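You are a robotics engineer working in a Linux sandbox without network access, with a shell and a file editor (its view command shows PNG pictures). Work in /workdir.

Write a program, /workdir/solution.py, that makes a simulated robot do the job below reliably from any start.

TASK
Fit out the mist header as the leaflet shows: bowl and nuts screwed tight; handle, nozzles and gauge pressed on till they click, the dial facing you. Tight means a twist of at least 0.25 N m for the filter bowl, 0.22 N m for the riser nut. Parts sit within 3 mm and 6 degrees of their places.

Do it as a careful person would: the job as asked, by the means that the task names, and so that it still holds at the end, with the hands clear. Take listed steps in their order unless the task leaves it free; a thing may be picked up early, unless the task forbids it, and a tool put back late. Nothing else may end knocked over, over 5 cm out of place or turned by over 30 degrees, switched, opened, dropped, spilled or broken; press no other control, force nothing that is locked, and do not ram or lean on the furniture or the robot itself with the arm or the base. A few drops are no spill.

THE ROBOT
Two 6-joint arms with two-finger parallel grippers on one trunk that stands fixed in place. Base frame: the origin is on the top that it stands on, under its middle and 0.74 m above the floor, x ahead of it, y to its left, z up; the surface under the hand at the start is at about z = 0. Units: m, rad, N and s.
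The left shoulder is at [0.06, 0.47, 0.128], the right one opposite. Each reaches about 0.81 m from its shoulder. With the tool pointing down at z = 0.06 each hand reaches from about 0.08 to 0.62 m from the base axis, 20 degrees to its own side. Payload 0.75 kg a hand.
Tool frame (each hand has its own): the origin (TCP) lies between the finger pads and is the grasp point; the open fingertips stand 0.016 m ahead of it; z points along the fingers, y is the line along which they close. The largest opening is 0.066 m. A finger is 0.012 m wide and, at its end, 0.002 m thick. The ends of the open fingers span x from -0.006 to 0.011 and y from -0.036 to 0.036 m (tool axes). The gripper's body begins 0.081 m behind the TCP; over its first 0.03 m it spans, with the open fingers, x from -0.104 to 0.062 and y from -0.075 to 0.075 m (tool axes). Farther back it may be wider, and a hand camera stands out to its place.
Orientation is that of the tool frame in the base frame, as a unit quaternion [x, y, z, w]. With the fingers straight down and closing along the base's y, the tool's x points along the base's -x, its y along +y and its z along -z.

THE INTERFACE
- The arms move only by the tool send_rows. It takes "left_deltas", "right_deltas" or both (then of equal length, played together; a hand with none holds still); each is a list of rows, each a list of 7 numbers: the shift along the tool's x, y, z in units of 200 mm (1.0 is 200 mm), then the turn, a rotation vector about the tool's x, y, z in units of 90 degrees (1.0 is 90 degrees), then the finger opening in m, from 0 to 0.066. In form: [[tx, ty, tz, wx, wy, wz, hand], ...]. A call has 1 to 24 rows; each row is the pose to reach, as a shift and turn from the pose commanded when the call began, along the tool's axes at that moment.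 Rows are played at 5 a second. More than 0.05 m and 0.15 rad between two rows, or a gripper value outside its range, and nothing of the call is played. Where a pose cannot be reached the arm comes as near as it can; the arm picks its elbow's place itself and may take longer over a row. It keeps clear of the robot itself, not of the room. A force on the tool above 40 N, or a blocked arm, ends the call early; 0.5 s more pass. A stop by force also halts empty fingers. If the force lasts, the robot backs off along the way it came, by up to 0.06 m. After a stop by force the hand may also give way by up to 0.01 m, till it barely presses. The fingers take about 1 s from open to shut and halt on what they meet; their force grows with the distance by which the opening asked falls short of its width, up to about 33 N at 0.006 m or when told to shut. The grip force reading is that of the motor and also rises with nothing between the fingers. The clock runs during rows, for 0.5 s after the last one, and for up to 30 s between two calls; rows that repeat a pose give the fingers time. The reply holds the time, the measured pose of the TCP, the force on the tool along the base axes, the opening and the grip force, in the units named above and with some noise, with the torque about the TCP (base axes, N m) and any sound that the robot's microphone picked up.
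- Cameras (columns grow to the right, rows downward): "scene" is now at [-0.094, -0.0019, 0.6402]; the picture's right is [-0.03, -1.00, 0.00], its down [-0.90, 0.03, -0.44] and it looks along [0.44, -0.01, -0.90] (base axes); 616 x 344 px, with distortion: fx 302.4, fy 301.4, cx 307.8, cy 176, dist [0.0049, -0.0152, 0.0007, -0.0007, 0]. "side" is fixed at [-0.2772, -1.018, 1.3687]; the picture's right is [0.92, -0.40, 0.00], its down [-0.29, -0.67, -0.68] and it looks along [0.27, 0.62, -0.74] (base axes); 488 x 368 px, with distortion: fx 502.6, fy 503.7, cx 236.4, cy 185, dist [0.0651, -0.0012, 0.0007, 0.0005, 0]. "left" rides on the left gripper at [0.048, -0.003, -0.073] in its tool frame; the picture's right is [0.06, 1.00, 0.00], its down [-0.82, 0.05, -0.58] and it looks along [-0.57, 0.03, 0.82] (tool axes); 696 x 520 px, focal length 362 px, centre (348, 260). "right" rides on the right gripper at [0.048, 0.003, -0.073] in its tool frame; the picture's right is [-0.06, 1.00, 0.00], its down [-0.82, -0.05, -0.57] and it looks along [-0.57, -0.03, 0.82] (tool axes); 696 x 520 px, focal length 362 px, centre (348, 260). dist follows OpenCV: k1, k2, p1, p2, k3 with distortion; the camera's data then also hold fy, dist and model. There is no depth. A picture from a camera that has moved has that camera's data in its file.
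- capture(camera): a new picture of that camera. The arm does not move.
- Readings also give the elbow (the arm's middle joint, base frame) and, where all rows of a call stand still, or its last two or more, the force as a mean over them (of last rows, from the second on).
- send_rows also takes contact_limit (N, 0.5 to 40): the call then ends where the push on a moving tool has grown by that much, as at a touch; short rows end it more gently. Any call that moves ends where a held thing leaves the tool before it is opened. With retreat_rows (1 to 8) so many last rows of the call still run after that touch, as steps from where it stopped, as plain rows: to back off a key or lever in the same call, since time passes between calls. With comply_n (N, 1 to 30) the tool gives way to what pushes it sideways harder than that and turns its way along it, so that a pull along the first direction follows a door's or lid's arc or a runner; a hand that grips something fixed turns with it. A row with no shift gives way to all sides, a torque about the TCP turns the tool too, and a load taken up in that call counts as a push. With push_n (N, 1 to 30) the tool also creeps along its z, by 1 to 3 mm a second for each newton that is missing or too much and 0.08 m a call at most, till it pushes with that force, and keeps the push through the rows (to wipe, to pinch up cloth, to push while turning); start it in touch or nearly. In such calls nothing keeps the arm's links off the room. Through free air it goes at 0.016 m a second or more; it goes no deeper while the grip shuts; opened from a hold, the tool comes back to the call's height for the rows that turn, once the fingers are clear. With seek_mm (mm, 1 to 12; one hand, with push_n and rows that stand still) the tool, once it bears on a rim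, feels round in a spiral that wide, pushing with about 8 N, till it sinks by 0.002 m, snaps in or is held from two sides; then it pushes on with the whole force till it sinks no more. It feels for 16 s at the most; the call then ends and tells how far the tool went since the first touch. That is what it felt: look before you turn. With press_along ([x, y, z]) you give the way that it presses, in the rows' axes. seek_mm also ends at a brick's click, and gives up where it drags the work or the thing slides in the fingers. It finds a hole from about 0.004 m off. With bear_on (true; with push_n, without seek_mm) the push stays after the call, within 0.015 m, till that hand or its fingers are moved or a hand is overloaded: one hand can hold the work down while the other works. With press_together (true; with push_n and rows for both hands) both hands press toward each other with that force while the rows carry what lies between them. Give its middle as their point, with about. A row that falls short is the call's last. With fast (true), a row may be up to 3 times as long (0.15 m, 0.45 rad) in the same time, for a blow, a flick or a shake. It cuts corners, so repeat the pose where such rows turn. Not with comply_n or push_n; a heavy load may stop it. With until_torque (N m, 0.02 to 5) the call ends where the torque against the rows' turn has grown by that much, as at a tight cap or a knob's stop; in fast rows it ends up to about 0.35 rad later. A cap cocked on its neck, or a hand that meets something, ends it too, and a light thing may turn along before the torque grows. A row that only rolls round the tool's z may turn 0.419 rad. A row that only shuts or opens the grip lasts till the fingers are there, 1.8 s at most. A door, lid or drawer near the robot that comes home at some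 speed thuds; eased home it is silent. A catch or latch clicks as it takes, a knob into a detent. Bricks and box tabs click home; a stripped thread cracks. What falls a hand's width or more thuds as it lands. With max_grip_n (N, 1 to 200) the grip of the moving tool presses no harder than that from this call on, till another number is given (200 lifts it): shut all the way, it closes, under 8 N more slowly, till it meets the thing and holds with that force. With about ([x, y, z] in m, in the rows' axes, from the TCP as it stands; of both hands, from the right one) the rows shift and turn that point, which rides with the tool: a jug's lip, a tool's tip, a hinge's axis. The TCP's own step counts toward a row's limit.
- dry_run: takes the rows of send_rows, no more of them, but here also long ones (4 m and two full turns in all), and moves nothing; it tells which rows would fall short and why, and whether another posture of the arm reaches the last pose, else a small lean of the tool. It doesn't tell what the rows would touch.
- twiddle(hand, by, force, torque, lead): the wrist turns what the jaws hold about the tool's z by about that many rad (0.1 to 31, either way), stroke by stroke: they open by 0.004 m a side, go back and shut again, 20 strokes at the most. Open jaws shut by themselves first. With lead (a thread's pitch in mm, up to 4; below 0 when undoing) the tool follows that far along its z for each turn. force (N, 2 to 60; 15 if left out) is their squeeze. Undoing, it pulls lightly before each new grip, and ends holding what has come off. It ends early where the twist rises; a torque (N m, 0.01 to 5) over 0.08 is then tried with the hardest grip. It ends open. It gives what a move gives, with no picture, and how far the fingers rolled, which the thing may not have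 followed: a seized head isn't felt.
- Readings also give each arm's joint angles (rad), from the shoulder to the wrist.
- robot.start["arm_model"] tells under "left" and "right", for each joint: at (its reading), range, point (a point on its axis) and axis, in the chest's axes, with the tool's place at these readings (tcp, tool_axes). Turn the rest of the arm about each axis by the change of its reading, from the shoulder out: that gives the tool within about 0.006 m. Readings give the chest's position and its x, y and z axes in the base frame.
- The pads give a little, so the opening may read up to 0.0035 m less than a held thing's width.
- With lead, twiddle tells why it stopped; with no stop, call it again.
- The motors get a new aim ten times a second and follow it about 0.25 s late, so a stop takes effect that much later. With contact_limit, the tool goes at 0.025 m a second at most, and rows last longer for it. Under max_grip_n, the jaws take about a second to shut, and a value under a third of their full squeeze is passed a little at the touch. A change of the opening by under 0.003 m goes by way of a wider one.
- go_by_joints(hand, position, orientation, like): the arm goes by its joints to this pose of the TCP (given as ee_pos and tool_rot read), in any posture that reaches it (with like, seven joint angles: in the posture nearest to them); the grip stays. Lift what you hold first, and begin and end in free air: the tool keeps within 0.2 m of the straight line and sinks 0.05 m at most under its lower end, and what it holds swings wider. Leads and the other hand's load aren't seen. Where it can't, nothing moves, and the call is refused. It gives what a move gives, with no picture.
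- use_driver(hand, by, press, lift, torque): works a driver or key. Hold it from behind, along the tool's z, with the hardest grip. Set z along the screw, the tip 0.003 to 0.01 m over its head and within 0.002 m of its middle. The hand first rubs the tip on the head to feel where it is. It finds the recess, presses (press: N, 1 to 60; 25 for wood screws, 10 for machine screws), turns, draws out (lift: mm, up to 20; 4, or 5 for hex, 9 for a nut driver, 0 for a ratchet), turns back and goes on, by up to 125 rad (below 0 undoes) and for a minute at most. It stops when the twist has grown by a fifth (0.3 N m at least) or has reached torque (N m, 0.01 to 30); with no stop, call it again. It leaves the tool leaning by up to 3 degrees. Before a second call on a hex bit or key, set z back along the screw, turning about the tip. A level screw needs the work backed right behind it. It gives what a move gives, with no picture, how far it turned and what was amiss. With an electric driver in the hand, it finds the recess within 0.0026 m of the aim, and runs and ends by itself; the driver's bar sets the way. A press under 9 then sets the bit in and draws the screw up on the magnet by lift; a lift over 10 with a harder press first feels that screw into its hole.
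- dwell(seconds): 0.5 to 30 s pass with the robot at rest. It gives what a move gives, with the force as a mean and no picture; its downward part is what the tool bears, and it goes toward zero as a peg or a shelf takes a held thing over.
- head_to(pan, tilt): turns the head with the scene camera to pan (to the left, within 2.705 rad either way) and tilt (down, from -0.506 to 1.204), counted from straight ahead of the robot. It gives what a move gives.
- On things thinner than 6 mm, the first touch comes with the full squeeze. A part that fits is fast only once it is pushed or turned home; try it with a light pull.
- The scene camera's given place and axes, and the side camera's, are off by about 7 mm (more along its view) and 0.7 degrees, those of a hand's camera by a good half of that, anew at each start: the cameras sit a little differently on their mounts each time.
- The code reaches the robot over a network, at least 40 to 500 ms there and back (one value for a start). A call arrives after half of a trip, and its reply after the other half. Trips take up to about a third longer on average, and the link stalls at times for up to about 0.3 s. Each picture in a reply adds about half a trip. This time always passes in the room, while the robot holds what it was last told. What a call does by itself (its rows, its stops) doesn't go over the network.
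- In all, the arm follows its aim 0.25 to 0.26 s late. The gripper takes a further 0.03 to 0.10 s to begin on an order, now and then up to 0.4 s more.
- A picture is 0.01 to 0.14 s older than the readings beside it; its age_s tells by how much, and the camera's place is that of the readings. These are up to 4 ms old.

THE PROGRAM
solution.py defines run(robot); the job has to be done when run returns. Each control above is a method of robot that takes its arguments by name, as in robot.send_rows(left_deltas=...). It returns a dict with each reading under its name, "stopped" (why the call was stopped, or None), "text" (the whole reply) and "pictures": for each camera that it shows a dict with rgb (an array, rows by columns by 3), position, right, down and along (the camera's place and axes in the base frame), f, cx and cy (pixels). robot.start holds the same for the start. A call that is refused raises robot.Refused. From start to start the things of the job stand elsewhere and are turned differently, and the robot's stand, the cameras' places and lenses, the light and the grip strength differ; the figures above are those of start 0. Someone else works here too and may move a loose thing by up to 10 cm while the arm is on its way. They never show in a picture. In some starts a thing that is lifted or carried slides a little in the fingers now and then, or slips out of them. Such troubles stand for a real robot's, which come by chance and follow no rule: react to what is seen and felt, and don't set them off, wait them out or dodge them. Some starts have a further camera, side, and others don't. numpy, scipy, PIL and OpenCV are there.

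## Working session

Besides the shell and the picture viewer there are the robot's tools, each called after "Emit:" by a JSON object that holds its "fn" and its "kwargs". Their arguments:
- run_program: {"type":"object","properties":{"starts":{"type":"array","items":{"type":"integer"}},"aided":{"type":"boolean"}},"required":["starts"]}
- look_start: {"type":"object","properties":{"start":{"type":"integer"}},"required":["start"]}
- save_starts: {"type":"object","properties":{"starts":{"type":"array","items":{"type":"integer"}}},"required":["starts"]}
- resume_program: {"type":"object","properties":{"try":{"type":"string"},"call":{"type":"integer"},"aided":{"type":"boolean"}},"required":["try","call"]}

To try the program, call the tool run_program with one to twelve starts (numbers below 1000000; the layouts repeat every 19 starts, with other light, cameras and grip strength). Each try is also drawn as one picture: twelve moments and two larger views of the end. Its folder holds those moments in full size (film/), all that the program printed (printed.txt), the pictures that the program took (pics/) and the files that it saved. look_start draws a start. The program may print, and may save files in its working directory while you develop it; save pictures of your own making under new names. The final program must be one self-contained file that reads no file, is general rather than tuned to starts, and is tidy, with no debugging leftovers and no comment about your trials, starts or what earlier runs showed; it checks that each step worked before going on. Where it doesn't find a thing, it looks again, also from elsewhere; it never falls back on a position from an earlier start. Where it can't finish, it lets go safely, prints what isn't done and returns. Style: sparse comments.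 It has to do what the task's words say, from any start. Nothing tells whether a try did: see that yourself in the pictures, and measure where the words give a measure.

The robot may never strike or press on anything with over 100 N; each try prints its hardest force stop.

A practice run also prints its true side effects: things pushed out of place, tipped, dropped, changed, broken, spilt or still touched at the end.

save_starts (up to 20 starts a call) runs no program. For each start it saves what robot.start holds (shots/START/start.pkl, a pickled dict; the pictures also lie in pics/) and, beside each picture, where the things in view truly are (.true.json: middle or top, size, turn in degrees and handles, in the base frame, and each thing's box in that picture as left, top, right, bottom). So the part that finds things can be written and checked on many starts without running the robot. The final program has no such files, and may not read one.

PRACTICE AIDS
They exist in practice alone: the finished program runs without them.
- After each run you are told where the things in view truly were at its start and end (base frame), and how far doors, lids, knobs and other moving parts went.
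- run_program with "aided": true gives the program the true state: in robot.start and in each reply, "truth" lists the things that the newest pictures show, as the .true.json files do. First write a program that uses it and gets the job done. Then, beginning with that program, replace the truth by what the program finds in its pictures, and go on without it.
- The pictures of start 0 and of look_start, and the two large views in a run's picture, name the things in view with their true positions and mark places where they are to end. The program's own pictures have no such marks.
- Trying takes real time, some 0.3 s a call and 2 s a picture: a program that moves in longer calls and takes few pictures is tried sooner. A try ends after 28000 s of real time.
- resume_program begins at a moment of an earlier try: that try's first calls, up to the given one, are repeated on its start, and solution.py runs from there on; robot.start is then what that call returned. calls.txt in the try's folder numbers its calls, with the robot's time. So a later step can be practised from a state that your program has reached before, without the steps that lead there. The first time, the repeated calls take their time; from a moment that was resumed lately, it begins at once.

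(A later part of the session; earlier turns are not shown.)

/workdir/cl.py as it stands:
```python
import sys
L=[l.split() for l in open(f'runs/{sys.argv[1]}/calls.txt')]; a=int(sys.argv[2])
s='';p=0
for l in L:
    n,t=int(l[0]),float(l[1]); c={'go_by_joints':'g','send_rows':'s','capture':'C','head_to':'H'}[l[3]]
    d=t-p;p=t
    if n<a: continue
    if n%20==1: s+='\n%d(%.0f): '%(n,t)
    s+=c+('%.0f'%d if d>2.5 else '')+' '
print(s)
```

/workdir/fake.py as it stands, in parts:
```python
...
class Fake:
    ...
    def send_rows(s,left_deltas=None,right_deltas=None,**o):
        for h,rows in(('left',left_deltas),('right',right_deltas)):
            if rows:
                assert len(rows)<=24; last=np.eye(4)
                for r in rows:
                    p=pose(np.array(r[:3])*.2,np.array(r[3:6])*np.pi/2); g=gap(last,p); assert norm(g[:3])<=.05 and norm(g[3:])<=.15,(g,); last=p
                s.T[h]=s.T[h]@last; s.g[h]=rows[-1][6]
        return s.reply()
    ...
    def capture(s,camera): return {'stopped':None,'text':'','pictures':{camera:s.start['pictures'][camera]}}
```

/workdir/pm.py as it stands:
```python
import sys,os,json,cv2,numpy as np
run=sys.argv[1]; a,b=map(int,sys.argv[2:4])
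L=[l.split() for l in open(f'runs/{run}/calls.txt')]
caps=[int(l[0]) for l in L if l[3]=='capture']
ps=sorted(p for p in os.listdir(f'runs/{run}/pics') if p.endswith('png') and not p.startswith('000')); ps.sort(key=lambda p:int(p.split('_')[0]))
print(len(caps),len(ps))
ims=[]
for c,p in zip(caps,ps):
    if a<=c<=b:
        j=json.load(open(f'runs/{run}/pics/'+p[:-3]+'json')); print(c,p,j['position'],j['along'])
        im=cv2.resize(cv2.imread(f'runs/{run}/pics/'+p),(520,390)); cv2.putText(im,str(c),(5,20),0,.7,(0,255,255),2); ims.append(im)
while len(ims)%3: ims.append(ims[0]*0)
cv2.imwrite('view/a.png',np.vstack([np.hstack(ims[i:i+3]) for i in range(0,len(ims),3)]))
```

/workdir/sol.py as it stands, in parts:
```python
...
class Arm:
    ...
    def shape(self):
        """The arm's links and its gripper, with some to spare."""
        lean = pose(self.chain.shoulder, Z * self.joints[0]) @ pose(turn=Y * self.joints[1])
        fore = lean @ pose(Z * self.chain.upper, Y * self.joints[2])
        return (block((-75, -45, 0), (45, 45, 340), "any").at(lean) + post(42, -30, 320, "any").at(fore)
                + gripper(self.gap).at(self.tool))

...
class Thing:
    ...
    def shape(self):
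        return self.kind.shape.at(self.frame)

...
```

Emit:
{"fn": "run_program", "kwargs": {"starts": [133,134,139,140,141,142,147,148,150,151]}}

```text
start 133: the program ran to its end; ended at 1455 s after 767 calls; force stops 0; side effects: none; picture: runs/029_start133/film.png
truly, at the start (base frame, m): filter seal middle [0.13, 0.313, 0.021], turned -97.0 degrees; filter screen middle [0.4, 0.292, 0.039], turned 160.0 degrees; riser middle [0.232, -0.005, 0.056], turned -98.0 degrees; riser middle [0.226, -0.049, 0.056], turned -98.0 degrees; riser middle [0.22, -0.094, 0.056], turned -98.0 degrees; valve handle middle [0.107, 0.18, 0.01], turned 167.0 degrees; filter bowl middle [0.133, 0.008, 0.043], turned -166.0 degrees; pressure gauge middle [0.064, -0.096, 0.04], turned -2.0 degrees; riser nut middle [0.168, -0.213, 0.01], turned -79.0 degrees; mist nozzle middle [0.316, -0.224, 0.016], turned -137.0 degrees; riser nut middle [0.377, -0.228, 0.01], turned -157.0 degrees; mist nozzle middle [0.322, -0.316, 0.016], turned 50.0 degrees; riser nut middle [0.423, -0.049, 0.01], turned -155.0 degrees; mist nozzle middle [0.473, -0.026, 0.016], turned 81.0 degrees; fittings block middle [0.231, -0.015, 0.011], turned -98.0 degrees; leaflet middle [0.604, 0.022, 0.133], turned -88.0 degrees
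truly, at the end (base frame, m): filter seal middle [0.34, 0.205, 0.066], turned -54.0 degrees; filter screen middle [0.341, 0.204, 0.103], turned 160.0 degrees; riser middle [0.34, 0.05, 0.113], turned -37.0 degrees; riser middle [0.34, -0.09, 0.113], turned -159.0 degrees; riser middle [0.34, -0.02, 0.113], turned -109.0 degrees; valve handle middle [0.34, 0.29, 0.076], turned 90.0 degrees; filter bowl middle [0.34, 0.205, 0.111], turned -112.0 degrees; pressure gauge middle [0.34, 0.125, 0.1], turned -90.0 degrees; riser nut middle [0.34, 0.05, 0.078], turned 74.0 degrees; mist nozzle middle [0.34, -0.09, 0.167], turned -166.0 degrees; riser nut middle [0.34, -0.02, 0.078], turned 103.0 degrees; mist nozzle middle [0.34, -0.02, 0.167], turned -25.0 degrees; riser nut middle [0.34, -0.09, 0.078], turned -168.0 degrees; mist nozzle middle [0.34, 0.05, 0.167], turned 111.0 degrees; seal rest middle [0.13, 0.313, 0.009], turned -97.0 degrees
All parts are fitted.

start 134: the program ran to its end; ended at 1565 s after 808 calls; force stops 0; side effects: none; picture: runs/029_start134/film.png
truly, at the start (base frame, m): filter seal middle [0.285, 0.44, 0.021], turned -78.0 degrees; filter screen middle [0.282, 0.322, 0.039], turned -128.0 degrees; riser middle [0.174, 0.069, 0.056], turned -115.0 degrees; riser middle [0.155, 0.028, 0.056], turned -115.0 degrees; riser middle [0.137, -0.013, 0.056], turned -115.0 degrees; valve handle middle [0.195, 0.225, 0.01], turned -156.0 degrees; filter bowl middle [0.41, 0.405, 0.043], turned 96.0 degrees; pressure gauge middle [0.509, -0.093, 0.04], turned -135.0 degrees; riser nut middle [0.343, -0.391, 0.01], turned 62.0 degrees; mist nozzle middle [0.4, -0.234, 0.016], turned 73.0 degrees; riser nut middle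 [0.017, -0.107, 0.01], turned 98.0 degrees; mist nozzle middle [0.402, 0.035, 0.016], turned -59.0 degrees; riser nut middle [0.247, -0.139, 0.01], turned 28.0 degrees; mist nozzle middle [0.121, -0.274, 0.016], turned -179.0 degrees; fittings block middle [0.17, 0.06, 0.011], turned -115.0 degrees; seal rest middle [0.285, 0.44, 0.009], turned -78.0 degrees
truly, at the end (base frame, m): filter seal middle [0.34, 0.205, 0.066], turned -61.0 degrees; filter screen middle [0.34, 0.205, 0.103], turned -113.0 degrees; riser middle [0.34, 0.049, 0.113], turned -26.0 degrees; riser middle [0.34, -0.02, 0.113], turned -180.0 degrees; riser middle [0.341, -0.09, 0.113], turned -179.0 degrees; valve handle middle [0.34, 0.29, 0.076], turned -90.0 degrees; filter bowl middle [0.34, 0.205, 0.111], turned 134.0 degrees; pressure gauge middle [0.34, 0.125, 0.1], turned -90.0 degrees; riser nut middle [0.34, -0.09, 0.078], turned 82.0 degrees; mist nozzle middle [0.34, -0.02, 0.167], turned 89.0 degrees; riser nut middle [0.34, -0.02, 0.078], turned -12.0 degrees; mist nozzle middle [0.339, 0.049, 0.167], turned -30.0 degrees; riser nut middle [0.34, 0.05, 0.078], turned 61.0 degrees; mist nozzle middle [0.341, -0.09, 0.167], turned 122.0 degrees; seal rest middle [0.285, 0.441, 0.009], turned -78.0 degrees
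All parts are fitted.

start 139: the program ran to its end; ended at 1412 s after 730 calls; force stops 0; side effects: none; picture: runs/029_start139/film.png
truly, at the start (base frame, m): filter seal middle [0.092, 0.282, 0.021], turned -63.0 degrees; filter screen middle [0.097, 0.196, 0.039], turned 126.0 degrees; riser middle [0.175, -0.118, 0.056], turned -102.0 degrees; riser middle [0.166, -0.162, 0.056], turned -102.0 degrees; riser middle [0.156, -0.206, 0.056], turned -102.0 degrees; valve handle middle [0.401, 0.251, 0.01], turned 131.0 degrees; filter bowl middle [0.181, 0.093, 0.043], turned 55.0 degrees; pressure gauge middle [0.028, 0.185, 0.04], turned -121.0 degrees; riser nut middle [0.161, -0.3, 0.01], turned 145.0 degrees; mist nozzle middle [0.383, -0.123, 0.016], turned 29.0 degrees; riser nut middle [-0.005, -0.322, 0.01], turned 17.0 degrees; mist nozzle middle [0.263, -0.242, 0.016], turned 67.0 degrees; riser nut middle [0.095, 0.042, 0.01], turned 166.0 degrees; mist nozzle middle [0.419, -0.161, 0.016], turned -88.0 degrees; leaflet middle [0.554, 0.116, 0.133], turned -93.0 degrees; fittings block middle [0.173, -0.128, 0.011], turned -102.0 degrees
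truly, at the end (base frame, m): filter seal middle [0.291, 0.155, 0.066], turned -50.0 degrees; filter screen middle [0.29, 0.156, 0.103], turned 140.0 degrees; riser middle [0.291, -0.07, 0.113], turned -163.0 degrees; riser middle [0.29, 0.0, 0.113], turned -149.0 degrees; riser middle [0.29, -0.14, 0.113], turned -163.0 degrees; valve handle middle [0.29, 0.24, 0.076], turned 90.0 degrees; filter bowl middle [0.29, 0.155, 0.111], turned 122.0 degrees; pressure gauge middle [0.29, 0.075, 0.1], turned -90.0 degrees; riser nut middle [0.29, -0.07, 0.078], turned 102.0 degrees; mist nozzle middle [0.29, -0.14, 0.167], turned -18.0 degrees; riser nut middle [0.29, -0.14, 0.078], turned -55.0 degrees; mist nozzle middle [0.29, 0.0, 0.167], turned 36.0 degrees; riser nut middle [0.29, 0.0, 0.078], turned 79.0 degrees; mist nozzle middle [0.29, -0.071, 0.167], turned -73.0 degrees; seal rest middle [0.092, 0.282, 0.009], turned -63.0 degrees
All parts are fitted.

start 140: the program ran to its end; ended at 1629 s after 739 calls; force stops 0; side effects: none; picture: runs/029_start140/film.png
truly, at the start (base frame, m): filter seal middle [0.061, 0.277, 0.021], turned -101.0 degrees; filter screen middle [0.329, 0.395, 0.039], turned -22.0 degrees; riser middle [0.155, -0.005, 0.056], turned -90.0 degrees; riser middle [0.155, -0.05, 0.056], turned -90.0 degrees; riser middle [0.155, -0.095, 0.056], turned -90.0 degrees; valve handle middle [0.385, 0.256, 0.01], turned 114.0 degrees; filter bowl middle [0.364, 0.151, 0.043], turned 70.0 degrees; pressure gauge middle [0.005, -0.118, 0.04], turned 119.0 degrees; riser nut middle [0.226, -0.048, 0.01], turned -89.0 degrees; mist nozzle middle [0.197, -0.211, 0.016], turned -71.0 degrees; riser nut middle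 [0.355, -0.331, 0.01], turned -50.0 degrees; mist nozzle middle [0.079, 0.024, 0.016], turned -110.0 degrees; riser nut middle [0.277, -0.197, 0.01], turned -50.0 degrees; mist nozzle middle [0.337, -0.168, 0.016], turned -44.0 degrees; leaflet middle [0.541, 0.213, 0.133], turned -90.0 degrees; fittings block middle [0.155, -0.015, 0.011], turned -90.0 degrees
truly, at the end (base frame, m): filter seal middle [0.29, 0.206, 0.066], turned -61.0 degrees; filter screen middle [0.29, 0.205, 0.103], turned -23.0 degrees; riser middle [0.289, 0.05, 0.113], turned -33.0 degrees; riser middle [0.289, -0.09, 0.113], turned -168.0 degrees; riser middle [0.29, -0.02, 0.113], turned -138.0 degrees; valve handle middle [0.29, 0.29, 0.076], turned 90.0 degrees; filter bowl middle [0.29, 0.205, 0.111], turned 33.0 degrees; pressure gauge middle [0.29, 0.125, 0.1], turned -90.0 degrees; riser nut middle [0.29, 0.05, 0.078], turned 110.0 degrees; mist nozzle middle [0.29, -0.02, 0.167], turned -118.0 degrees; riser nut middle [0.29, -0.09, 0.078], turned -47.0 degrees; mist nozzle middle [0.289, 0.05, 0.167], turned -112.0 degrees; riser nut middle [0.29, -0.02, 0.078], turned -106.0 degrees; mist nozzle middle [0.289, -0.09, 0.167], turned 0.0 degrees; seal rest middle [0.061, 0.277, 0.009], turned -101.0 degrees
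All parts are fitted.

start 141: the program ran to its end; ended at 1444 s after 796 calls; force stops 0; side effects: none; picture: runs/029_start141/film.png
truly, at the start (base frame, m): filter seal middle [0.182, 0.34, 0.021], turned -96.0 degrees; filter screen middle [0.219, 0.117, 0.039], turned 32.0 degrees; riser middle [0.213, -0.054, 0.056], turned -77.0 degrees; riser middle [0.224, -0.097, 0.056], turned -77.0 degrees; riser middle [0.234, -0.141, 0.056], turned -77.0 degrees; valve handle middle [0.41, 0.11, 0.01], turned -108.0 degrees; filter bowl middle [0.238, 0.194, 0.043], turned 88.0 degrees; pressure gauge middle [0.434, -0.053, 0.04], turned 71.0 degrees; riser nut middle [0.076, -0.178, 0.01], turned -150.0 degrees; mist nozzle middle [0.216, -0.387, 0.016], turned -1.0 degrees; riser nut middle [0.444, -0.372, 0.01], turned -151.0 degrees; mist nozzle middle [0.132, -0.24, 0.016], turned -92.0 degrees; riser nut middle [0.374, -0.236, 0.01], turned -108.0 degrees; mist nozzle middle [0.433, -0.279, 0.016], turned -45.0 degrees; fittings block middle [0.215, -0.063, 0.011], turned -77.0 degrees; leaflet middle [0.587, -0.033, 0.133], turned -94.0 degrees
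truly, at the end (base frame, m): filter seal middle [0.34, 0.156, 0.066], turned -65.0 degrees; filter screen middle [0.339, 0.155, 0.103], turned 91.0 degrees; riser middle [0.34, 0.0, 0.113], turned -63.0 degrees; riser middle [0.34, -0.07, 0.113], turned -168.0 degrees; riser middle [0.34, -0.14, 0.113], turned -153.0 degrees; valve handle middle [0.34, 0.24, 0.076], turned -90.0 degrees; filter bowl middle [0.34, 0.155, 0.111], turned 113.0 degrees; pressure gauge middle [0.34, 0.075, 0.1], turned -90.0 degrees; riser nut middle [0.34, -0.07, 0.078], turned 169.0 degrees; mist nozzle middle [0.34, 0.0, 0.167], turned -106.0 degrees; riser nut middle [0.34, 0.0, 0.078], turned -105.0 degrees; mist nozzle middle [0.34, -0.14, 0.167], turned -167.0 degrees; riser nut middle [0.34, -0.14, 0.078], turned -30.0 degrees; mist nozzle middle [0.34, -0.07, 0.167], turned -102.0 degrees; seal rest middle [0.182, 0.34, 0.009], turned -96.0 degrees
All parts are fitted.

start 142: the program ran to its end; ended at 1513 s after 803 calls; force stops 0; side effects: none; picture: runs/029_start142/film.png
truly, at the start (base frame, m): filter seal middle [0.282, 0.226, 0.021], turned -56.0 degrees; filter screen middle [0.164, 0.231, 0.039], turned -144.0 degrees; riser middle [0.335, -0.102, 0.056], turned -87.0 degrees; riser middle [0.338, -0.147, 0.056], turned -87.0 degrees; riser middle [0.34, -0.192, 0.056], turned -87.0 degrees; valve handle middle [0.542, 0.117, 0.01], turned -97.0 degrees; filter bowl middle [0.228, 0.12, 0.043], turned 126.0 degrees; pressure gauge middle [0.146, -0.049, 0.04], turned -45.0 degrees; riser nut middle [0.447, -0.33, 0.01], turned 135.0 degrees; mist nozzle middle [0.425, -0.275, 0.016], turned 92.0 degrees; riser nut middle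 [0.527, -0.045, 0.01], turned 151.0 degrees; mist nozzle middle [0.16, -0.267, 0.016], turned -116.0 degrees; riser nut middle [0.212, -0.17, 0.01], turned -9.0 degrees; mist nozzle middle [0.387, -0.407, 0.016], turned 167.0 degrees; fittings block middle [0.336, -0.112, 0.011], turned -87.0 degrees; seal rest middle [0.282, 0.226, 0.009], turned -56.0 degrees
truly, at the end (base frame, m): filter seal middle [0.44, 0.105, 0.066], turned -59.0 degrees; filter screen middle [0.44, 0.104, 0.103], turned -84.0 degrees; riser middle [0.44, -0.051, 0.113], turned -90.0 degrees; riser middle [0.44, -0.191, 0.113], turned -165.0 degrees; riser middle [0.441, -0.12, 0.113], turned -119.0 degrees; valve handle middle [0.44, 0.19, 0.076], turned -91.0 degrees; filter bowl middle [0.44, 0.105, 0.111], turned 150.0 degrees; pressure gauge middle [0.44, 0.025, 0.1], turned -90.0 degrees; riser nut middle [0.44, -0.19, 0.078], turned -176.0 degrees; mist nozzle middle [0.439, -0.051, 0.167], turned 62.0 degrees; riser nut middle [0.44, -0.05, 0.078], turned 170.0 degrees; mist nozzle middle [0.44, -0.12, 0.167], turned -175.0 degrees; riser nut middle [0.44, -0.12, 0.078], turned -36.0 degrees; mist nozzle middle [0.44, -0.191, 0.167], turned 152.0 degrees; seal rest middle [0.282, 0.226, 0.009], turned -56.0 degrees
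All parts are fitted.

start 147: the program ran to its end; ended at 1521 s after 875 calls; force stops 0; side effects: none; picture: runs/029_start147/film.png
truly, at the start (base frame, m): filter seal middle [0.227, 0.171, 0.021], turned -103.0 degrees; filter screen middle [0.376, 0.4, 0.039], turned 86.0 degrees; riser middle [0.304, -0.066, 0.056], turned -82.0 degrees; riser middle [0.31, -0.11, 0.056], turned -82.0 degrees; riser middle [0.316, -0.155, 0.056], turned -82.0 degrees; valve handle middle [0.449, 0.281, 0.01], turned -176.0 degrees; filter bowl middle [0.323, 0.09, 0.043], turned -29.0 degrees; pressure gauge middle [0.206, -0.215, 0.04], turned -20.0 degrees; riser nut middle [0.265, -0.403, 0.01], turned -144.0 degrees; mist nozzle middle [0.382, -0.113, 0.016], turned 157.0 degrees; riser nut middle [0.144, -0.043, 0.01], turned -107.0 degrees; mist nozzle middle [0.519, -0.007, 0.016], turned -121.0 degrees; riser nut middle [0.105, -0.172, 0.01], turned -101.0 degrees; mist nozzle middle [0.504, -0.406, 0.016], turned 55.0 degrees; seal rest middle [0.227, 0.171, 0.009], turned -103.0 degrees; fittings block middle [0.305, -0.075, 0.011], turned -82.0 degrees
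truly, at the end (base frame, m): filter seal middle [0.44, 0.105, 0.066], turned -75.0 degrees; filter screen middle [0.441, 0.104, 0.103], turned 101.0 degrees; riser middle [0.439, -0.05, 0.113], turned -82.0 degrees; riser middle [0.44, -0.191, 0.113], turned -172.0 degrees; riser middle [0.44, -0.121, 0.113], turned -110.0 degrees; valve handle middle [0.44, 0.19, 0.076], turned 90.0 degrees; filter bowl middle [0.44, 0.105, 0.111], turned -37.0 degrees; pressure gauge middle [0.44, 0.025, 0.1], turned -90.0 degrees; riser nut middle [0.44, -0.05, 0.078], turned 70.0 degrees; mist nozzle middle [0.44, -0.05, 0.167], turned -128.0 degrees; riser nut middle [0.44, -0.19, 0.078], turned 137.0 degrees; mist nozzle middle [0.44, -0.191, 0.167], turned 44.0 degrees; riser nut middle [0.44, -0.12, 0.078], turned -157.0 degrees; mist nozzle middle [0.44, -0.121, 0.167], turned 40.0 degrees
All parts are fitted.

start 148: the program ran to its end; ended at 1357 s after 740 calls; force stops 0; side effects: none; picture: runs/029_start148/film.png
truly, at the start (base frame, m): filter seal middle [0.138, 0.281, 0.021], turned -126.0 degrees; filter screen middle [0.432, 0.108, 0.039], turned 166.0 degrees; riser middle [0.22, -0.117, 0.056], turned -90.0 degrees; riser middle [0.22, -0.162, 0.056], turned -90.0 degrees; riser middle [0.22, -0.207, 0.056], turned -90.0 degrees; valve handle middle [0.458, 0.326, 0.01], turned 77.0 degrees; filter bowl middle [0.198, 0.117, 0.043], turned 5.0 degrees; pressure gauge middle [0.424, 0.022, 0.04], turned 123.0 degrees; riser nut middle [0.147, 0.038, 0.01], turned 82.0 degrees; mist nozzle middle [0.494, -0.304, 0.016], turned -3.0 degrees; riser nut middle [0.136, -0.355, 0.01], turned 66.0 degrees; mist nozzle middle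 [0.377, -0.315, 0.016], turned -79.0 degrees; riser nut middle [0.261, -0.284, 0.01], turned 101.0 degrees; mist nozzle middle [0.418, -0.053, 0.016], turned -143.0 degrees; fittings block middle [0.22, -0.127, 0.011], turned -90.0 degrees; leaflet middle [0.573, -0.017, 0.133], turned -89.0 degrees
truly, at the end (base frame, m): filter seal middle [0.34, 0.105, 0.066], turned -52.0 degrees; filter screen middle [0.34, 0.105, 0.103], turned -164.0 degrees; riser middle [0.34, -0.05, 0.113], turned -121.0 degrees; riser middle [0.339, -0.12, 0.113], turned -151.0 degrees; riser middle [0.34, -0.191, 0.113], turned -151.0 degrees; valve handle middle [0.34, 0.19, 0.076], turned 90.0 degrees; filter bowl middle [0.34, 0.105, 0.111], turned 44.0 degrees; pressure gauge middle [0.34, 0.025, 0.1], turned -90.0 degrees; riser nut middle [0.34, -0.05, 0.078], turned 72.0 degrees; mist nozzle middle [0.34, -0.05, 0.167], turned -18.0 degrees; riser nut middle [0.34, -0.19, 0.078], turned -5.0 degrees; mist nozzle middle [0.34, -0.191, 0.167], turned -97.0 degrees; riser nut middle [0.34, -0.12, 0.078], turned 119.0 degrees; mist nozzle middle [0.339, -0.12, 0.167], turned 172.0 degrees; seal rest middle [0.138, 0.281, 0.009], turned -126.0 degrees
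All parts are fitted.

start 150: the program ran to its end; ended at 1425 s after 733 calls; force stops 0; side effects: none; picture: runs/029_start150/film.png
truly, at the start (base frame, m): filter seal middle [0.033, 0.265, 0.021], turned -75.0 degrees; filter screen middle [0.111, 0.146, 0.039], turned 44.0 degrees; riser middle [0.139, -0.013, 0.056], turned -94.0 degrees; riser middle [0.136, -0.058, 0.056], turned -94.0 degrees; riser middle [0.132, -0.103, 0.056], turned -94.0 degrees; valve handle middle [0.397, 0.363, 0.01], turned -112.0 degrees; filter bowl middle [0.009, 0.126, 0.043], turned 96.0 degrees; pressure gauge middle [0.206, 0.002, 0.04], turned 68.0 degrees; riser nut middle [0.185, -0.223, 0.01], turned -7.0 degrees; mist nozzle middle [0.238, -0.227, 0.016], turned 6.0 degrees; riser nut middle [0.402, -0.273, 0.01], turned -34.0 degrees; mist nozzle middle [0.439, -0.185, 0.016], turned 138.0 degrees; riser nut middle [0.389, 0.081, 0.01], turned -84.0 degrees; mist nozzle middle [0.386, 0.136, 0.016], turned 164.0 degrees; leaflet middle [0.55, 0.172, 0.133], turned -90.0 degrees; fittings block middle [0.138, -0.023, 0.011], turned -94.0 degrees
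truly, at the end (base frame, m): filter seal middle [0.289, 0.206, 0.066], turned -31.0 degrees; filter screen middle [0.29, 0.204, 0.103], turned 104.0 degrees; riser middle [0.29, 0.049, 0.113], turned -22.0 degrees; riser middle [0.29, -0.02, 0.113], turned -155.0 degrees; riser middle [0.29, -0.091, 0.113], turned 170.0 degrees; valve handle middle [0.29, 0.29, 0.076], turned 90.0 degrees; filter bowl middle [0.29, 0.205, 0.111], turned 144.0 degrees; pressure gauge middle [0.29, 0.125, 0.1], turned -90.0 degrees; riser nut middle [0.29, -0.09, 0.078], turned -31.0 degrees; mist nozzle middle [0.29, -0.021, 0.167], turned -20.0 degrees; riser nut middle [0.29, -0.02, 0.078], turned -46.0 degrees; mist nozzle middle [0.29, -0.091, 0.167], turned 123.0 degrees; riser nut middle [0.29, 0.05, 0.078], turned -50.0 degrees; mist nozzle middle [0.29, 0.05, 0.167], turned -168.0 degrees; seal rest middle [0.033, 0.265, 0.009], turned -75.0 degrees
All parts are fitted.

start 151: the program ran to its end; ended at 2227 s after 1071 calls; force stops 0; side effects: none; picture: runs/029_start151/film.png
truly, at the start (base frame, m): filter seal middle [0.294, 0.342, 0.021], turned -97.0 degrees; filter screen middle [0.123, 0.204, 0.039], turned 130.0 degrees; riser middle [0.278, -0.132, 0.056], turned -96.0 degrees; riser middle [0.273, -0.176, 0.056], turned -96.0 degrees; riser middle [0.268, -0.221, 0.056], turned -96.0 degrees; valve handle middle [0.224, 0.171, 0.01], turned -152.0 degrees; filter bowl middle [0.474, 0.121, 0.043], turned -29.0 degrees; pressure gauge middle [0.477, -0.07, 0.04], turned 7.0 degrees; riser nut middle [0.462, -0.439, 0.01], turned 62.0 degrees; mist nozzle middle [0.417, -0.297, 0.016], turned 174.0 degrees; riser nut middle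 [0.133, -0.093, 0.01], turned -21.0 degrees; mist nozzle middle [0.17, -0.174, 0.016], turned -129.0 degrees; riser nut middle [0.485, -0.005, 0.01], turned -180.0 degrees; mist nozzle middle [0.474, -0.249, 0.016], turned 107.0 degrees; fittings block middle [0.277, -0.142, 0.011], turned -96.0 degrees; seal rest middle [0.294, 0.342, 0.009], turned -97.0 degrees
truly, at the end (base frame, m): filter seal middle [0.391, 0.154, 0.066], turned -63.0 degrees; filter screen middle [0.39, 0.156, 0.103], turned -170.0 degrees; riser middle [0.39, -0.14, 0.113], turned -143.0 degrees; riser middle [0.39, -0.069, 0.113], turned -143.0 degrees; riser middle [0.39, 0.0, 0.113], turned -174.0 degrees; valve handle middle [0.39, 0.24, 0.076], turned 90.0 degrees; filter bowl middle [0.39, 0.155, 0.111], turned -7.0 degrees; pressure gauge middle [0.492, -0.1, 0.012], turned -23.0 degrees; riser nut middle [0.39, -0.07, 0.078], turned 109.0 degrees; mist nozzle middle [0.39, -0.069, 0.167], turned 148.0 degrees; riser nut middle [0.39, 0.0, 0.078], turned 35.0 degrees; mist nozzle middle [0.39, 0.0, 0.167], turned -57.0 degrees; riser nut middle [0.39, -0.14, 0.078], turned 110.0 degrees; mist nozzle middle [0.39, -0.14, 0.167], turned 124.0 degrees; seal rest middle [0.293, 0.342, 0.009], turned -96.0 degrees
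Stopped: no gauge was found. Not fitted: 1 gauge.
```

```bash
cd /workdir; python3 cl.py 029_start151 1 | cut -c1-150; ls runs/029_start151/film | tr '\n' ' '
```

```text
1(1): g s6 g g s6 g H C s12 s g C s5 g C s6 g C s7 s 
21(56): g s6 s g C s4 g C s5 g C s16 g C s3 g C s g g 
41(106): g s s C s15 s5 g C s s s s s C s10 s3 g s6 s g 
61(161): C s4 g C g s s s C s5 g C s C g g s s s s 
81(192): s C s4 g C s6 g C s g C s s s C s5 g C s C 
101(226): g s s s s s C s5 g C s g C s3 g g g g s s 
121(256): C s9 g C s C s s s s s s s s s s C s3 g C 
141(293): s3 s5 s s4 s3 s s s s s5 s3 s3 s3 s s s s6 s5 s s5 
161(353): s3 s3 s3 s3 s3 s s s6 s5 s s4 s6 s s s s s4 s3 s3 s4 
181(411): s s s s s s s s3 s s s s s s s s s s s s 
201(436): s s s s s s s s s s s s s s s s5 s C s8 s 
221(472): g s6 s g C s3 g C g s s s C s4 g C s C g s 
241(505): s s s s C s5 g C s g C g s g s s C s4 g C 
261(536): s C g g g s s s s s C s7 g C s g C g s s 
281(568): s C s8 s3 g C s C g g g g s s s s C s15 s g 
301(613): C s3 g C g s s s C s6 s g C s C s C g g g 
321(644): g s s s s s g g s s s s s s s s s s s4 C 
341(675): s4 g C g s4 s6 s s s3 s3 s3 s3 s3 s3 s s s6 s5 s s4 
361(731): s4 s3 s3 s3 s3 s s s6 s5 s s5 s3 s3 s3 s3 s3 s s s6 s5 
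381(793): s s4 s s s s s s s s s s s s s s s s s s 
401(820): s s s s s s s s s s s s s s4 s4 C s13 g C s3 
421(860): g C s s s C s7 s g C s C s s s s s s s s 
441(893): s s s s s4 C s5 g C g s4 s5 s s4 s3 s3 s3 s s3 s3 
461(940): s s s6 s6 s s4 s3 s3 s3 s3 s3 s s s6 s5 s s4 s3 s3 s3 
481(1006): s3 s3 s s s6 s5 s s4 s s s s s s s s s s s s 
501(1042): s s s s s s s s s s s s s s s s s s s s 
521(1064): s s s s s s s s s s s s s s s s s s s s 
541(1087): s s s s s s s s s s s s s s s s s s s5 s4 
561(1117): C s11 s g s6 s4 g C s3 g C g s s s C s6 s g C 
581(1166): s C g s s s s s s s s s s s4 C s12 g C g s4 
601(1210): s3 s s4 s3 s s s s s s5 s s4 s s3 s3 s s s5 s s4 
621(1259): s s3 s3 s s s5 s s4 s3 s3 s s s5 s s4 s s3 s3 s s 
641(1312): s5 s s4 s3 s3 s s s5 s s4 s3 s s s s s s s s s 
661(1351): s s s s s s s s s s s s s s s s s s s s 
681(1376): s s s s s s s s s s s s s s s s s s s s 
701(1400): s s4 C s13 s3 g s6 s g C s3 g C g s s3 s6 s g H 
721(1451): C s11 s g C s3 g C g s g s s C s5 g C s C s 
741(1490): s s s s s s s s s s C s8 g C s3 g C g s s 
761(1522): s C s6 s g C s C s s s s s s s s s s s C 
781(1555): s6 g C s3 g C s s s C s6 g C s C g g g g s 
801(1585): s s s s s s s s s s s C s7 s3 g s6 s g C s3 
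821(1622): g C g g s s s C s8 s g C s C g g g s s s 
841(1653): s s s s s C s16 s g s7 s3 g C s g C g s g g 
861(1700): g s s g s s3 s7 s3 g H C s8 s3 g C H C s g C 
881(1744): H3 C s8 s3 g s6 g C s6 g s6 g C s7 g s6 s g C s7 
901(1802): s g s6 s g C s7 s g s4 g C s4 g s4 g C s5 g s6 
921(1850): s g C s6 s g s6 s g C g s s3 s6 s g H C s8 s3 
941(1899): g C H C H3 C s8 s3 g s6 g C s6 g s6 g C s4 g C 
961(1951): s8 s3 g s6 s g C s7 s g s6 s g C s7 s g s4 g C 
981(1999): s4 g s4 g C s4 g s6 s g C s6 s g s6 s g C g s 
1001(2045): s3 s6 s g H C s8 s3 g C H C H3 C s9 s3 g s6 g C 
1021(2100): s6 g s6 g C s6 g s6 s g C s7 s g s6 s g C s7 s 
1041(2151): g s4 g C s4 g s4 g C s4 g s6 s g C s6 s g s6 s 
1061(2200): g C s8 g C g s s3 s6 s g 
00_0s.png 01_62s.png 02_188s.png 03_298s.png 04_470s.png 05_900s.png 06_1116s.png 07_1451s.png 08_1723s.png 09_1887s.png 10_2074s.png 11_2227s.png 
```

View /workdir/runs/029_start151/film.png

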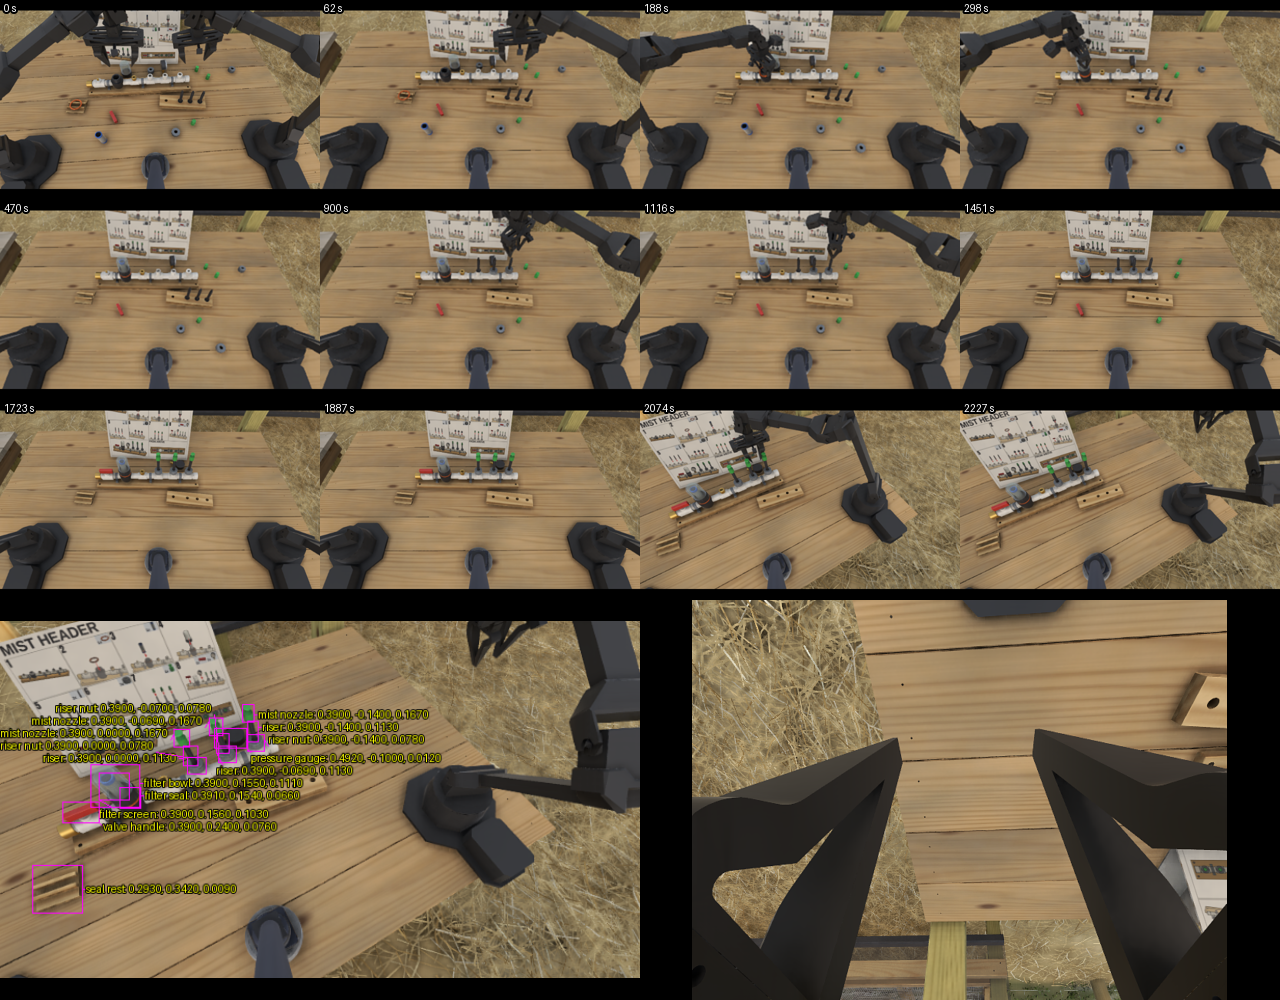

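```bash
cd /workdir && python3 pm.py 029_start151 846 882; sed -n 850,868p runs/029_start151/calls.txt | cut -c1-200
```

```text
144 144
846 904_left.png [0.3863, 0.2911, 0.1807] [0.0644, -0.6272, -0.7762]
853 911_right.png [0.4979, -0.1734, 0.1817] [-0.1082, 0.8887, -0.4454]
856 914_right.png [0.4961, -0.1467, 0.1615] [-0.1181, 0.8854, -0.4496]
871 930_scene.png [-0.0896, 0.0, 0.6442] [0.4966, 0.0006, -0.868]
875 934_right.png [0.3882, -0.1127, 0.2124] [0.5363, 0.0525, -0.8424]
877 936_scene.png [-0.0981, 0.0335, 0.6442] [0.4366, 0.2368, -0.8679]
880 939_right.png [0.3877, -0.1124, 0.2087] [0.5328, 0.0464, -0.845]
882 941_scene.png [-0.0981, -0.0337, 0.6443] [0.4364, -0.2373, -0.8679]
850 1684.7 s send_rows
851 1687.5 s send_rows
852 1688.6 s go_by_joints
853 1689.1 s capture
854 1691.2 s send_rows
855 1692.3 s go_by_joints
856 1692.7 s capture
857 1694.3 s go_by_joints
858 1696.6 s send_rows
859 1697.7 s go_by_joints
860 1698.8 s go_by_joints
861 1700.0 s go_by_joints
862 1701.8 s send_rows
863 1704.3 s send_rows
864 1705.4 s go_by_joints
865 1706.7 s send_rows
866 1709.9 s send_rows
867 1717.0 s send_rows
868 1719.8 s send_rows
```

View /workdir/view/a.png

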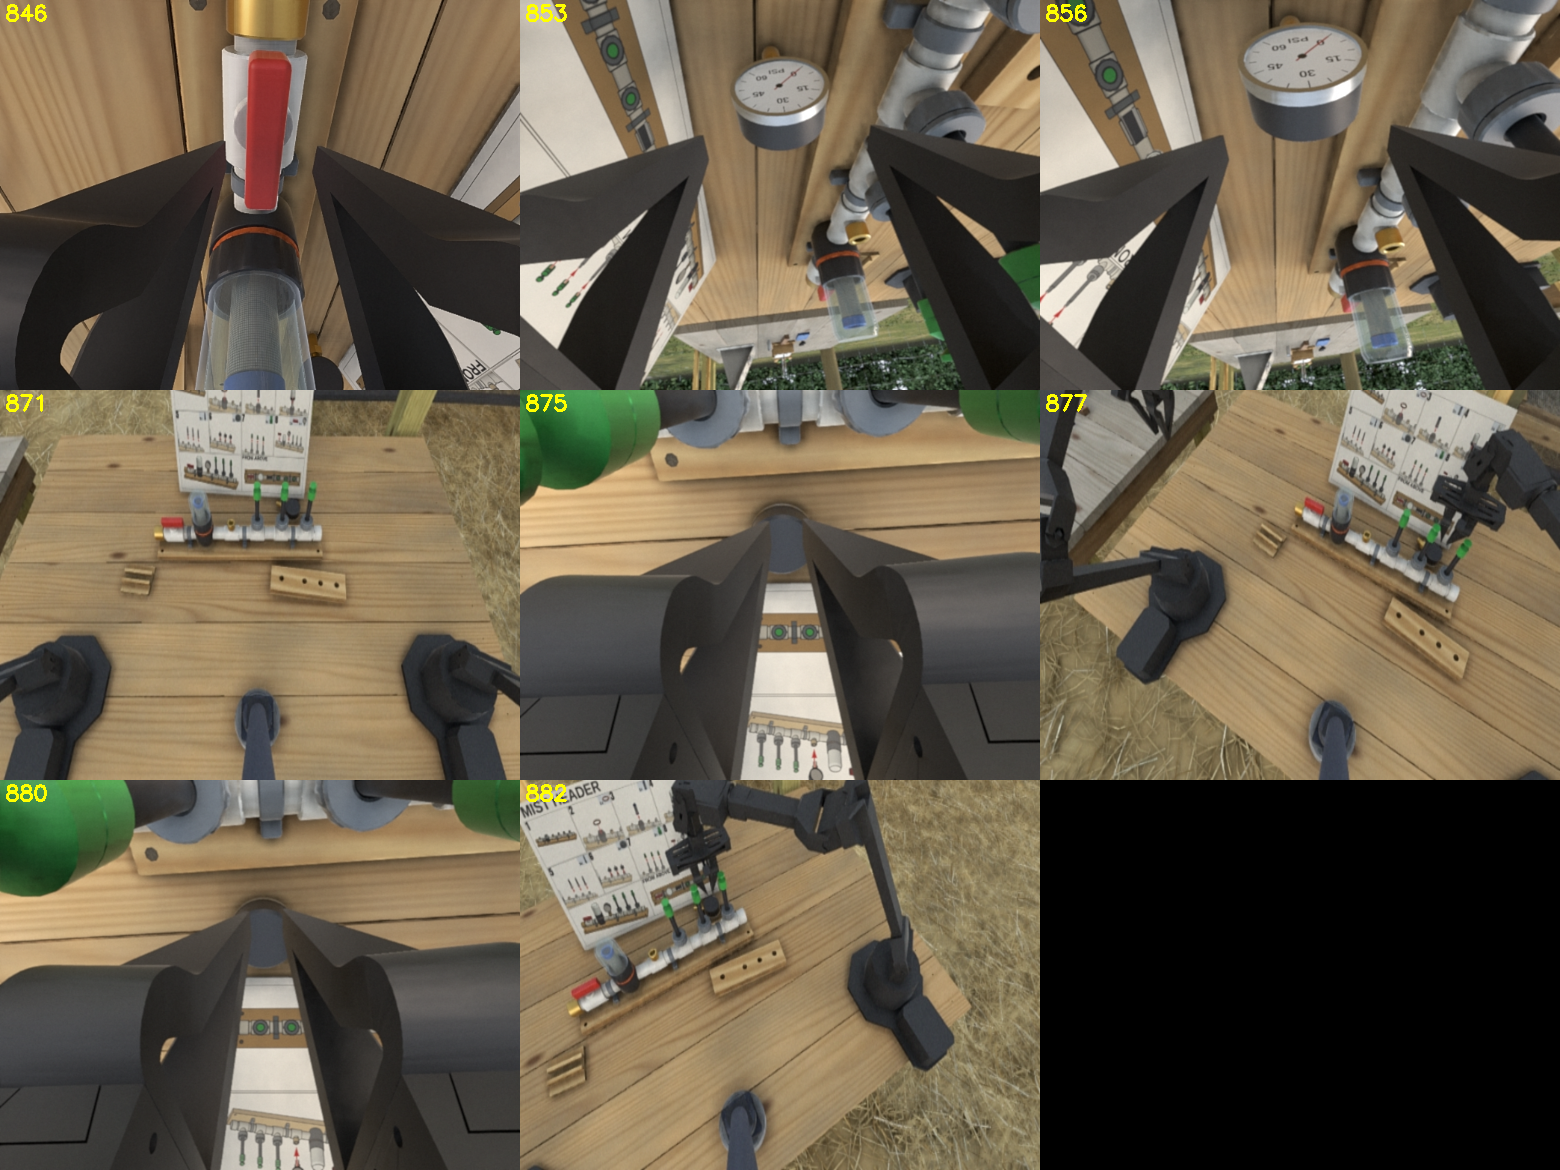

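```bash
cd /workdir && cat > solution.py <<'E'
import numpy as np
def run(robot):
    def say(tag,r):
        print(tag,r['text'].replace('\n',' | ')[:0],[(k,r[k]) for k in r if k.startswith('right_') and 'joint' not in k and 'elbow' not in k],r.get('stopped'))
    def tr(r): print([t for t in r.get('truth') or [] if 'gauge' in t['name']])
    say('start',robot.start)
    tr(robot.capture(camera='right')); robot.capture(camera='scene')
    from scipy.spatial.transform import Rotation as R
    for i in range(3):
        rot=R.from_quat(robot.start['right_tool_rot']); d=rot.inv().apply([0,0,.01])/.2
        r=robot.send_rows(right_deltas=[[*d,0,0,0,0.0]]); say('up',r); print([l for l in r['text'].split('\n') if 'heard' in l])
        tr(robot.capture(camera='right'))
E
```

```text
(no output)
```

Emit:
{"fn": "resume_program", "kwargs": {"try": "029_start151", "call": 862, "aided": true}}

```text
start 151: the program ran to its end; ended at 1709 s after 8 calls; force stops 0; side effects: ml gauge is still touched; picture: runs/030_start151/film.png
truly, at the start (base frame, m): filter seal middle [0.294, 0.342, 0.021], turned -97.0 degrees; filter screen middle [0.123, 0.204, 0.039], turned 130.0 degrees; riser middle [0.278, -0.132, 0.056], turned -96.0 degrees; riser middle [0.273, -0.176, 0.056], turned -96.0 degrees; riser middle [0.268, -0.221, 0.056], turned -96.0 degrees; valve handle middle [0.224, 0.171, 0.01], turned -152.0 degrees; filter bowl middle [0.474, 0.121, 0.043], turned -29.0 degrees; pressure gauge middle [0.477, -0.07, 0.04], turned 7.0 degrees; riser nut middle [0.462, -0.439, 0.01], turned 62.0 degrees; mist nozzle middle [0.417, -0.297, 0.016], turned 174.0 degrees; riser nut middle [0.133, -0.093, 0.01], turned -21.0 degrees; mist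 nozzle middle [0.17, -0.174, 0.016], turned -129.0 degrees; riser nut middle [0.485, -0.005, 0.01], turned -180.0 degrees; mist nozzle middle [0.474, -0.249, 0.016], turned 107.0 degrees; fittings block middle [0.277, -0.142, 0.011], turned -96.0 degrees; seal rest middle [0.294, 0.342, 0.009], turned -97.0 degrees
truly, at the end (base frame, m): filter seal middle [0.391, 0.154, 0.066], turned -63.0 degrees; filter screen middle [0.39, 0.156, 0.103], turned -170.0 degrees; riser middle [0.39, -0.14, 0.113], turned -143.0 degrees; riser middle [0.39, -0.069, 0.113], turned -143.0 degrees; riser middle [0.39, 0.0, 0.113], turned -174.0 degrees; valve handle middle [0.39, 0.24, 0.076], turned 90.0 degrees; filter bowl middle [0.39, 0.155, 0.111], turned -7.0 degrees; pressure gauge middle [0.476, -0.07, 0.047], turned 8.0 degrees; riser nut middle [0.39, -0.07, 0.078], turned 109.0 degrees; mist nozzle middle [0.39, -0.069, 0.167], turned 148.0 degrees; riser nut middle [0.39, 0.0, 0.078], turned 35.0 degrees; mist nozzle middle [0.39, 0.0, 0.167], turned -57.0 degrees; riser nut middle [0.39, -0.14, 0.078], turned 110.0 degrees; mist nozzle middle [0.39, -0.14, 0.167], turned 124.0 degrees; leaflet middle [0.638, 0.047, 0.133], turned -93.0 degrees; fittings block middle [0.277, -0.143, 0.011], turned -96.0 degrees
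start  [('right_ee_pos', [0.4836, -0.0714, 0.0756]), ('right_tool_rot', [0.7, -0.669, -0.223, -0.116]), ('right_force', [0.3, -1.2, 3.5]), ('right_mean force', [-0.58, -0.72, 3.42]), ('right_ft_torque', [0.0, 0.03, -0.03]), ('right_finger_gap', 0.0487), ('right_finger_force', 22.0)] None
[{'name': 'pressure gauge', 'centre': [0.478, -0.07, 0.04], 'size': [0.05, 0.024, 0.08], 'yaw': 7.0, 'tilt': 2, 'foot_top_z': [-0.001, 0.081]}]
up  [('right_ee_pos', [0.4813, -0.0733, 0.0772]), ('right_tool_rot', [0.701, -0.669, -0.224, -0.107]), ('right_force', [-6.2, -4.0, -0.7]), ('right_ft_torque', [0.01, -0.04, 0.0]), ('right_finger_gap', 0.0487), ('right_finger_force', 22.3)] None
[]
[{'name': 'pressure gauge', 'centre': [0.476, -0.072, 0.043], 'size': [0.05, 0.024, 0.08], 'yaw': 7.0, 'tilt': 2, 'foot_top_z': [0.002, 0.084]}]
up  [('right_ee_pos', [0.4819, -0.0721, 0.0873]), ('right_tool_rot', [0.7, -0.669, -0.225, -0.107]), ('right_force', [-5.9, -3.5, -0.7]), ('right_ft_torque', [0.08, -0.08, 0.01]), ('right_finger_gap', 0.0492), ('right_finger_force', 18.4)] None
[]
[{'name': 'pressure gauge', 'centre': [0.477, -0.07, 0.041], 'size': [0.05, 0.024, 0.08], 'yaw': 8.0, 'tilt': 7, 'foot_top_z': [-0.002, 0.083]}]
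up  [('right_ee_pos', [0.4814, -0.0724, 0.0942]), ('right_tool_rot', [0.699, -0.67, -0.226, -0.104]), ('right_force', [-4.8, -3.9, -2.5]), ('right_ft_torque', [0.08, -0.03, 0.01]), ('right_finger_gap', 0.0486), ('right_finger_force', 21.6)] None
[]
[{'name': 'pressure gauge', 'centre': [0.476, -0.07, 0.047], 'size': [0.05, 0.024, 0.08], 'yaw': 8.0, 'tilt': 7, 'foot_top_z': [0.005, 0.09]}]
```

```bash
cd /workdir && cp sol_v7.py solution.py; ls runs | tail -2; ls runs/030*/pics
```

```text
029_start151
030_start151
923_right.json
923_right.png
924_scene.json
924_scene.png
926_right.json
926_right.png
928_right.json
928_right.png
930_right.json
930_right.png
```

```bash
cd /workdir && cmp solution.py sol_v7.py && cmp solution.py sol.py && echo identical; ls runs/029_start133; [ -f runs/029_start133/solution.py ] && cmp solution.py runs/029_start133/solution.py && echo same-as-run; grep -n "^import\|^from\|print(\|open(" solution.py; grep -n "#" solution.py | grep -v "# -----" | cut -c1-170; python3 - <<'E'
import cv2,glob,numpy as np
ims=[]
for r in sorted(glob.glob('runs/029_start*')):
    im=cv2.imread(sorted(glob.glob(r+'/film/*.png'))[-1]); h,w=im.shape[:2]
    im=cv2.resize(im[:int(h*.72),int(w*.17):int(w*.83)],(520,317),interpolation=cv2.INTER_CUBIC); cv2.putText(im,r[-3:],(5,22),0,.7,(0,255,255),2); ims.append(im)
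while len(ims)%3: ims.append(ims[0]*0)
cv2.imwrite('view/a.png',np.vstack([np.hstack(ims[i:i+3]) for i in range(0,len(ims),3)]))
E
```

```text
identical
calls.txt
film
film.png
pics
printed.txt
solution.py
same-as-run
2:from contextlib import suppress
3:from functools import lru_cache, partial
4:from itertools import permutations, product, takewhile
6:import cv2
7:import numpy as np
8:from scipy.spatial.transform import Rotation
2003:        print(f"Stopped: {trouble}. Not fitted: {left}.")
2005:        print("All parts are fitted.")
99:# Typical colours, in a light that shows the bench as "wood". No edge beside "any" is used.
257:# The header's frame: origin on the bench under its middle, x along the pipe, y away from the robot.
335:# The leaflet's steps, in order: a kind of part and where along the pipe they go.
339:# The leaflet leans back from the line of its foot. The robot's body is its mast and the arms' feet.
345:# Brightness counts for less than hue, since shading changes it.
347:# Right beside a thing, the bench lies in its shade.
667:# Corners of one finger's outline in mm, in tool axes; y counts from its pad.
1578:    # ---- getting about
1600:    # ---- looking
1672:    # ---- handling a part
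1900:    # ---- the steps
```

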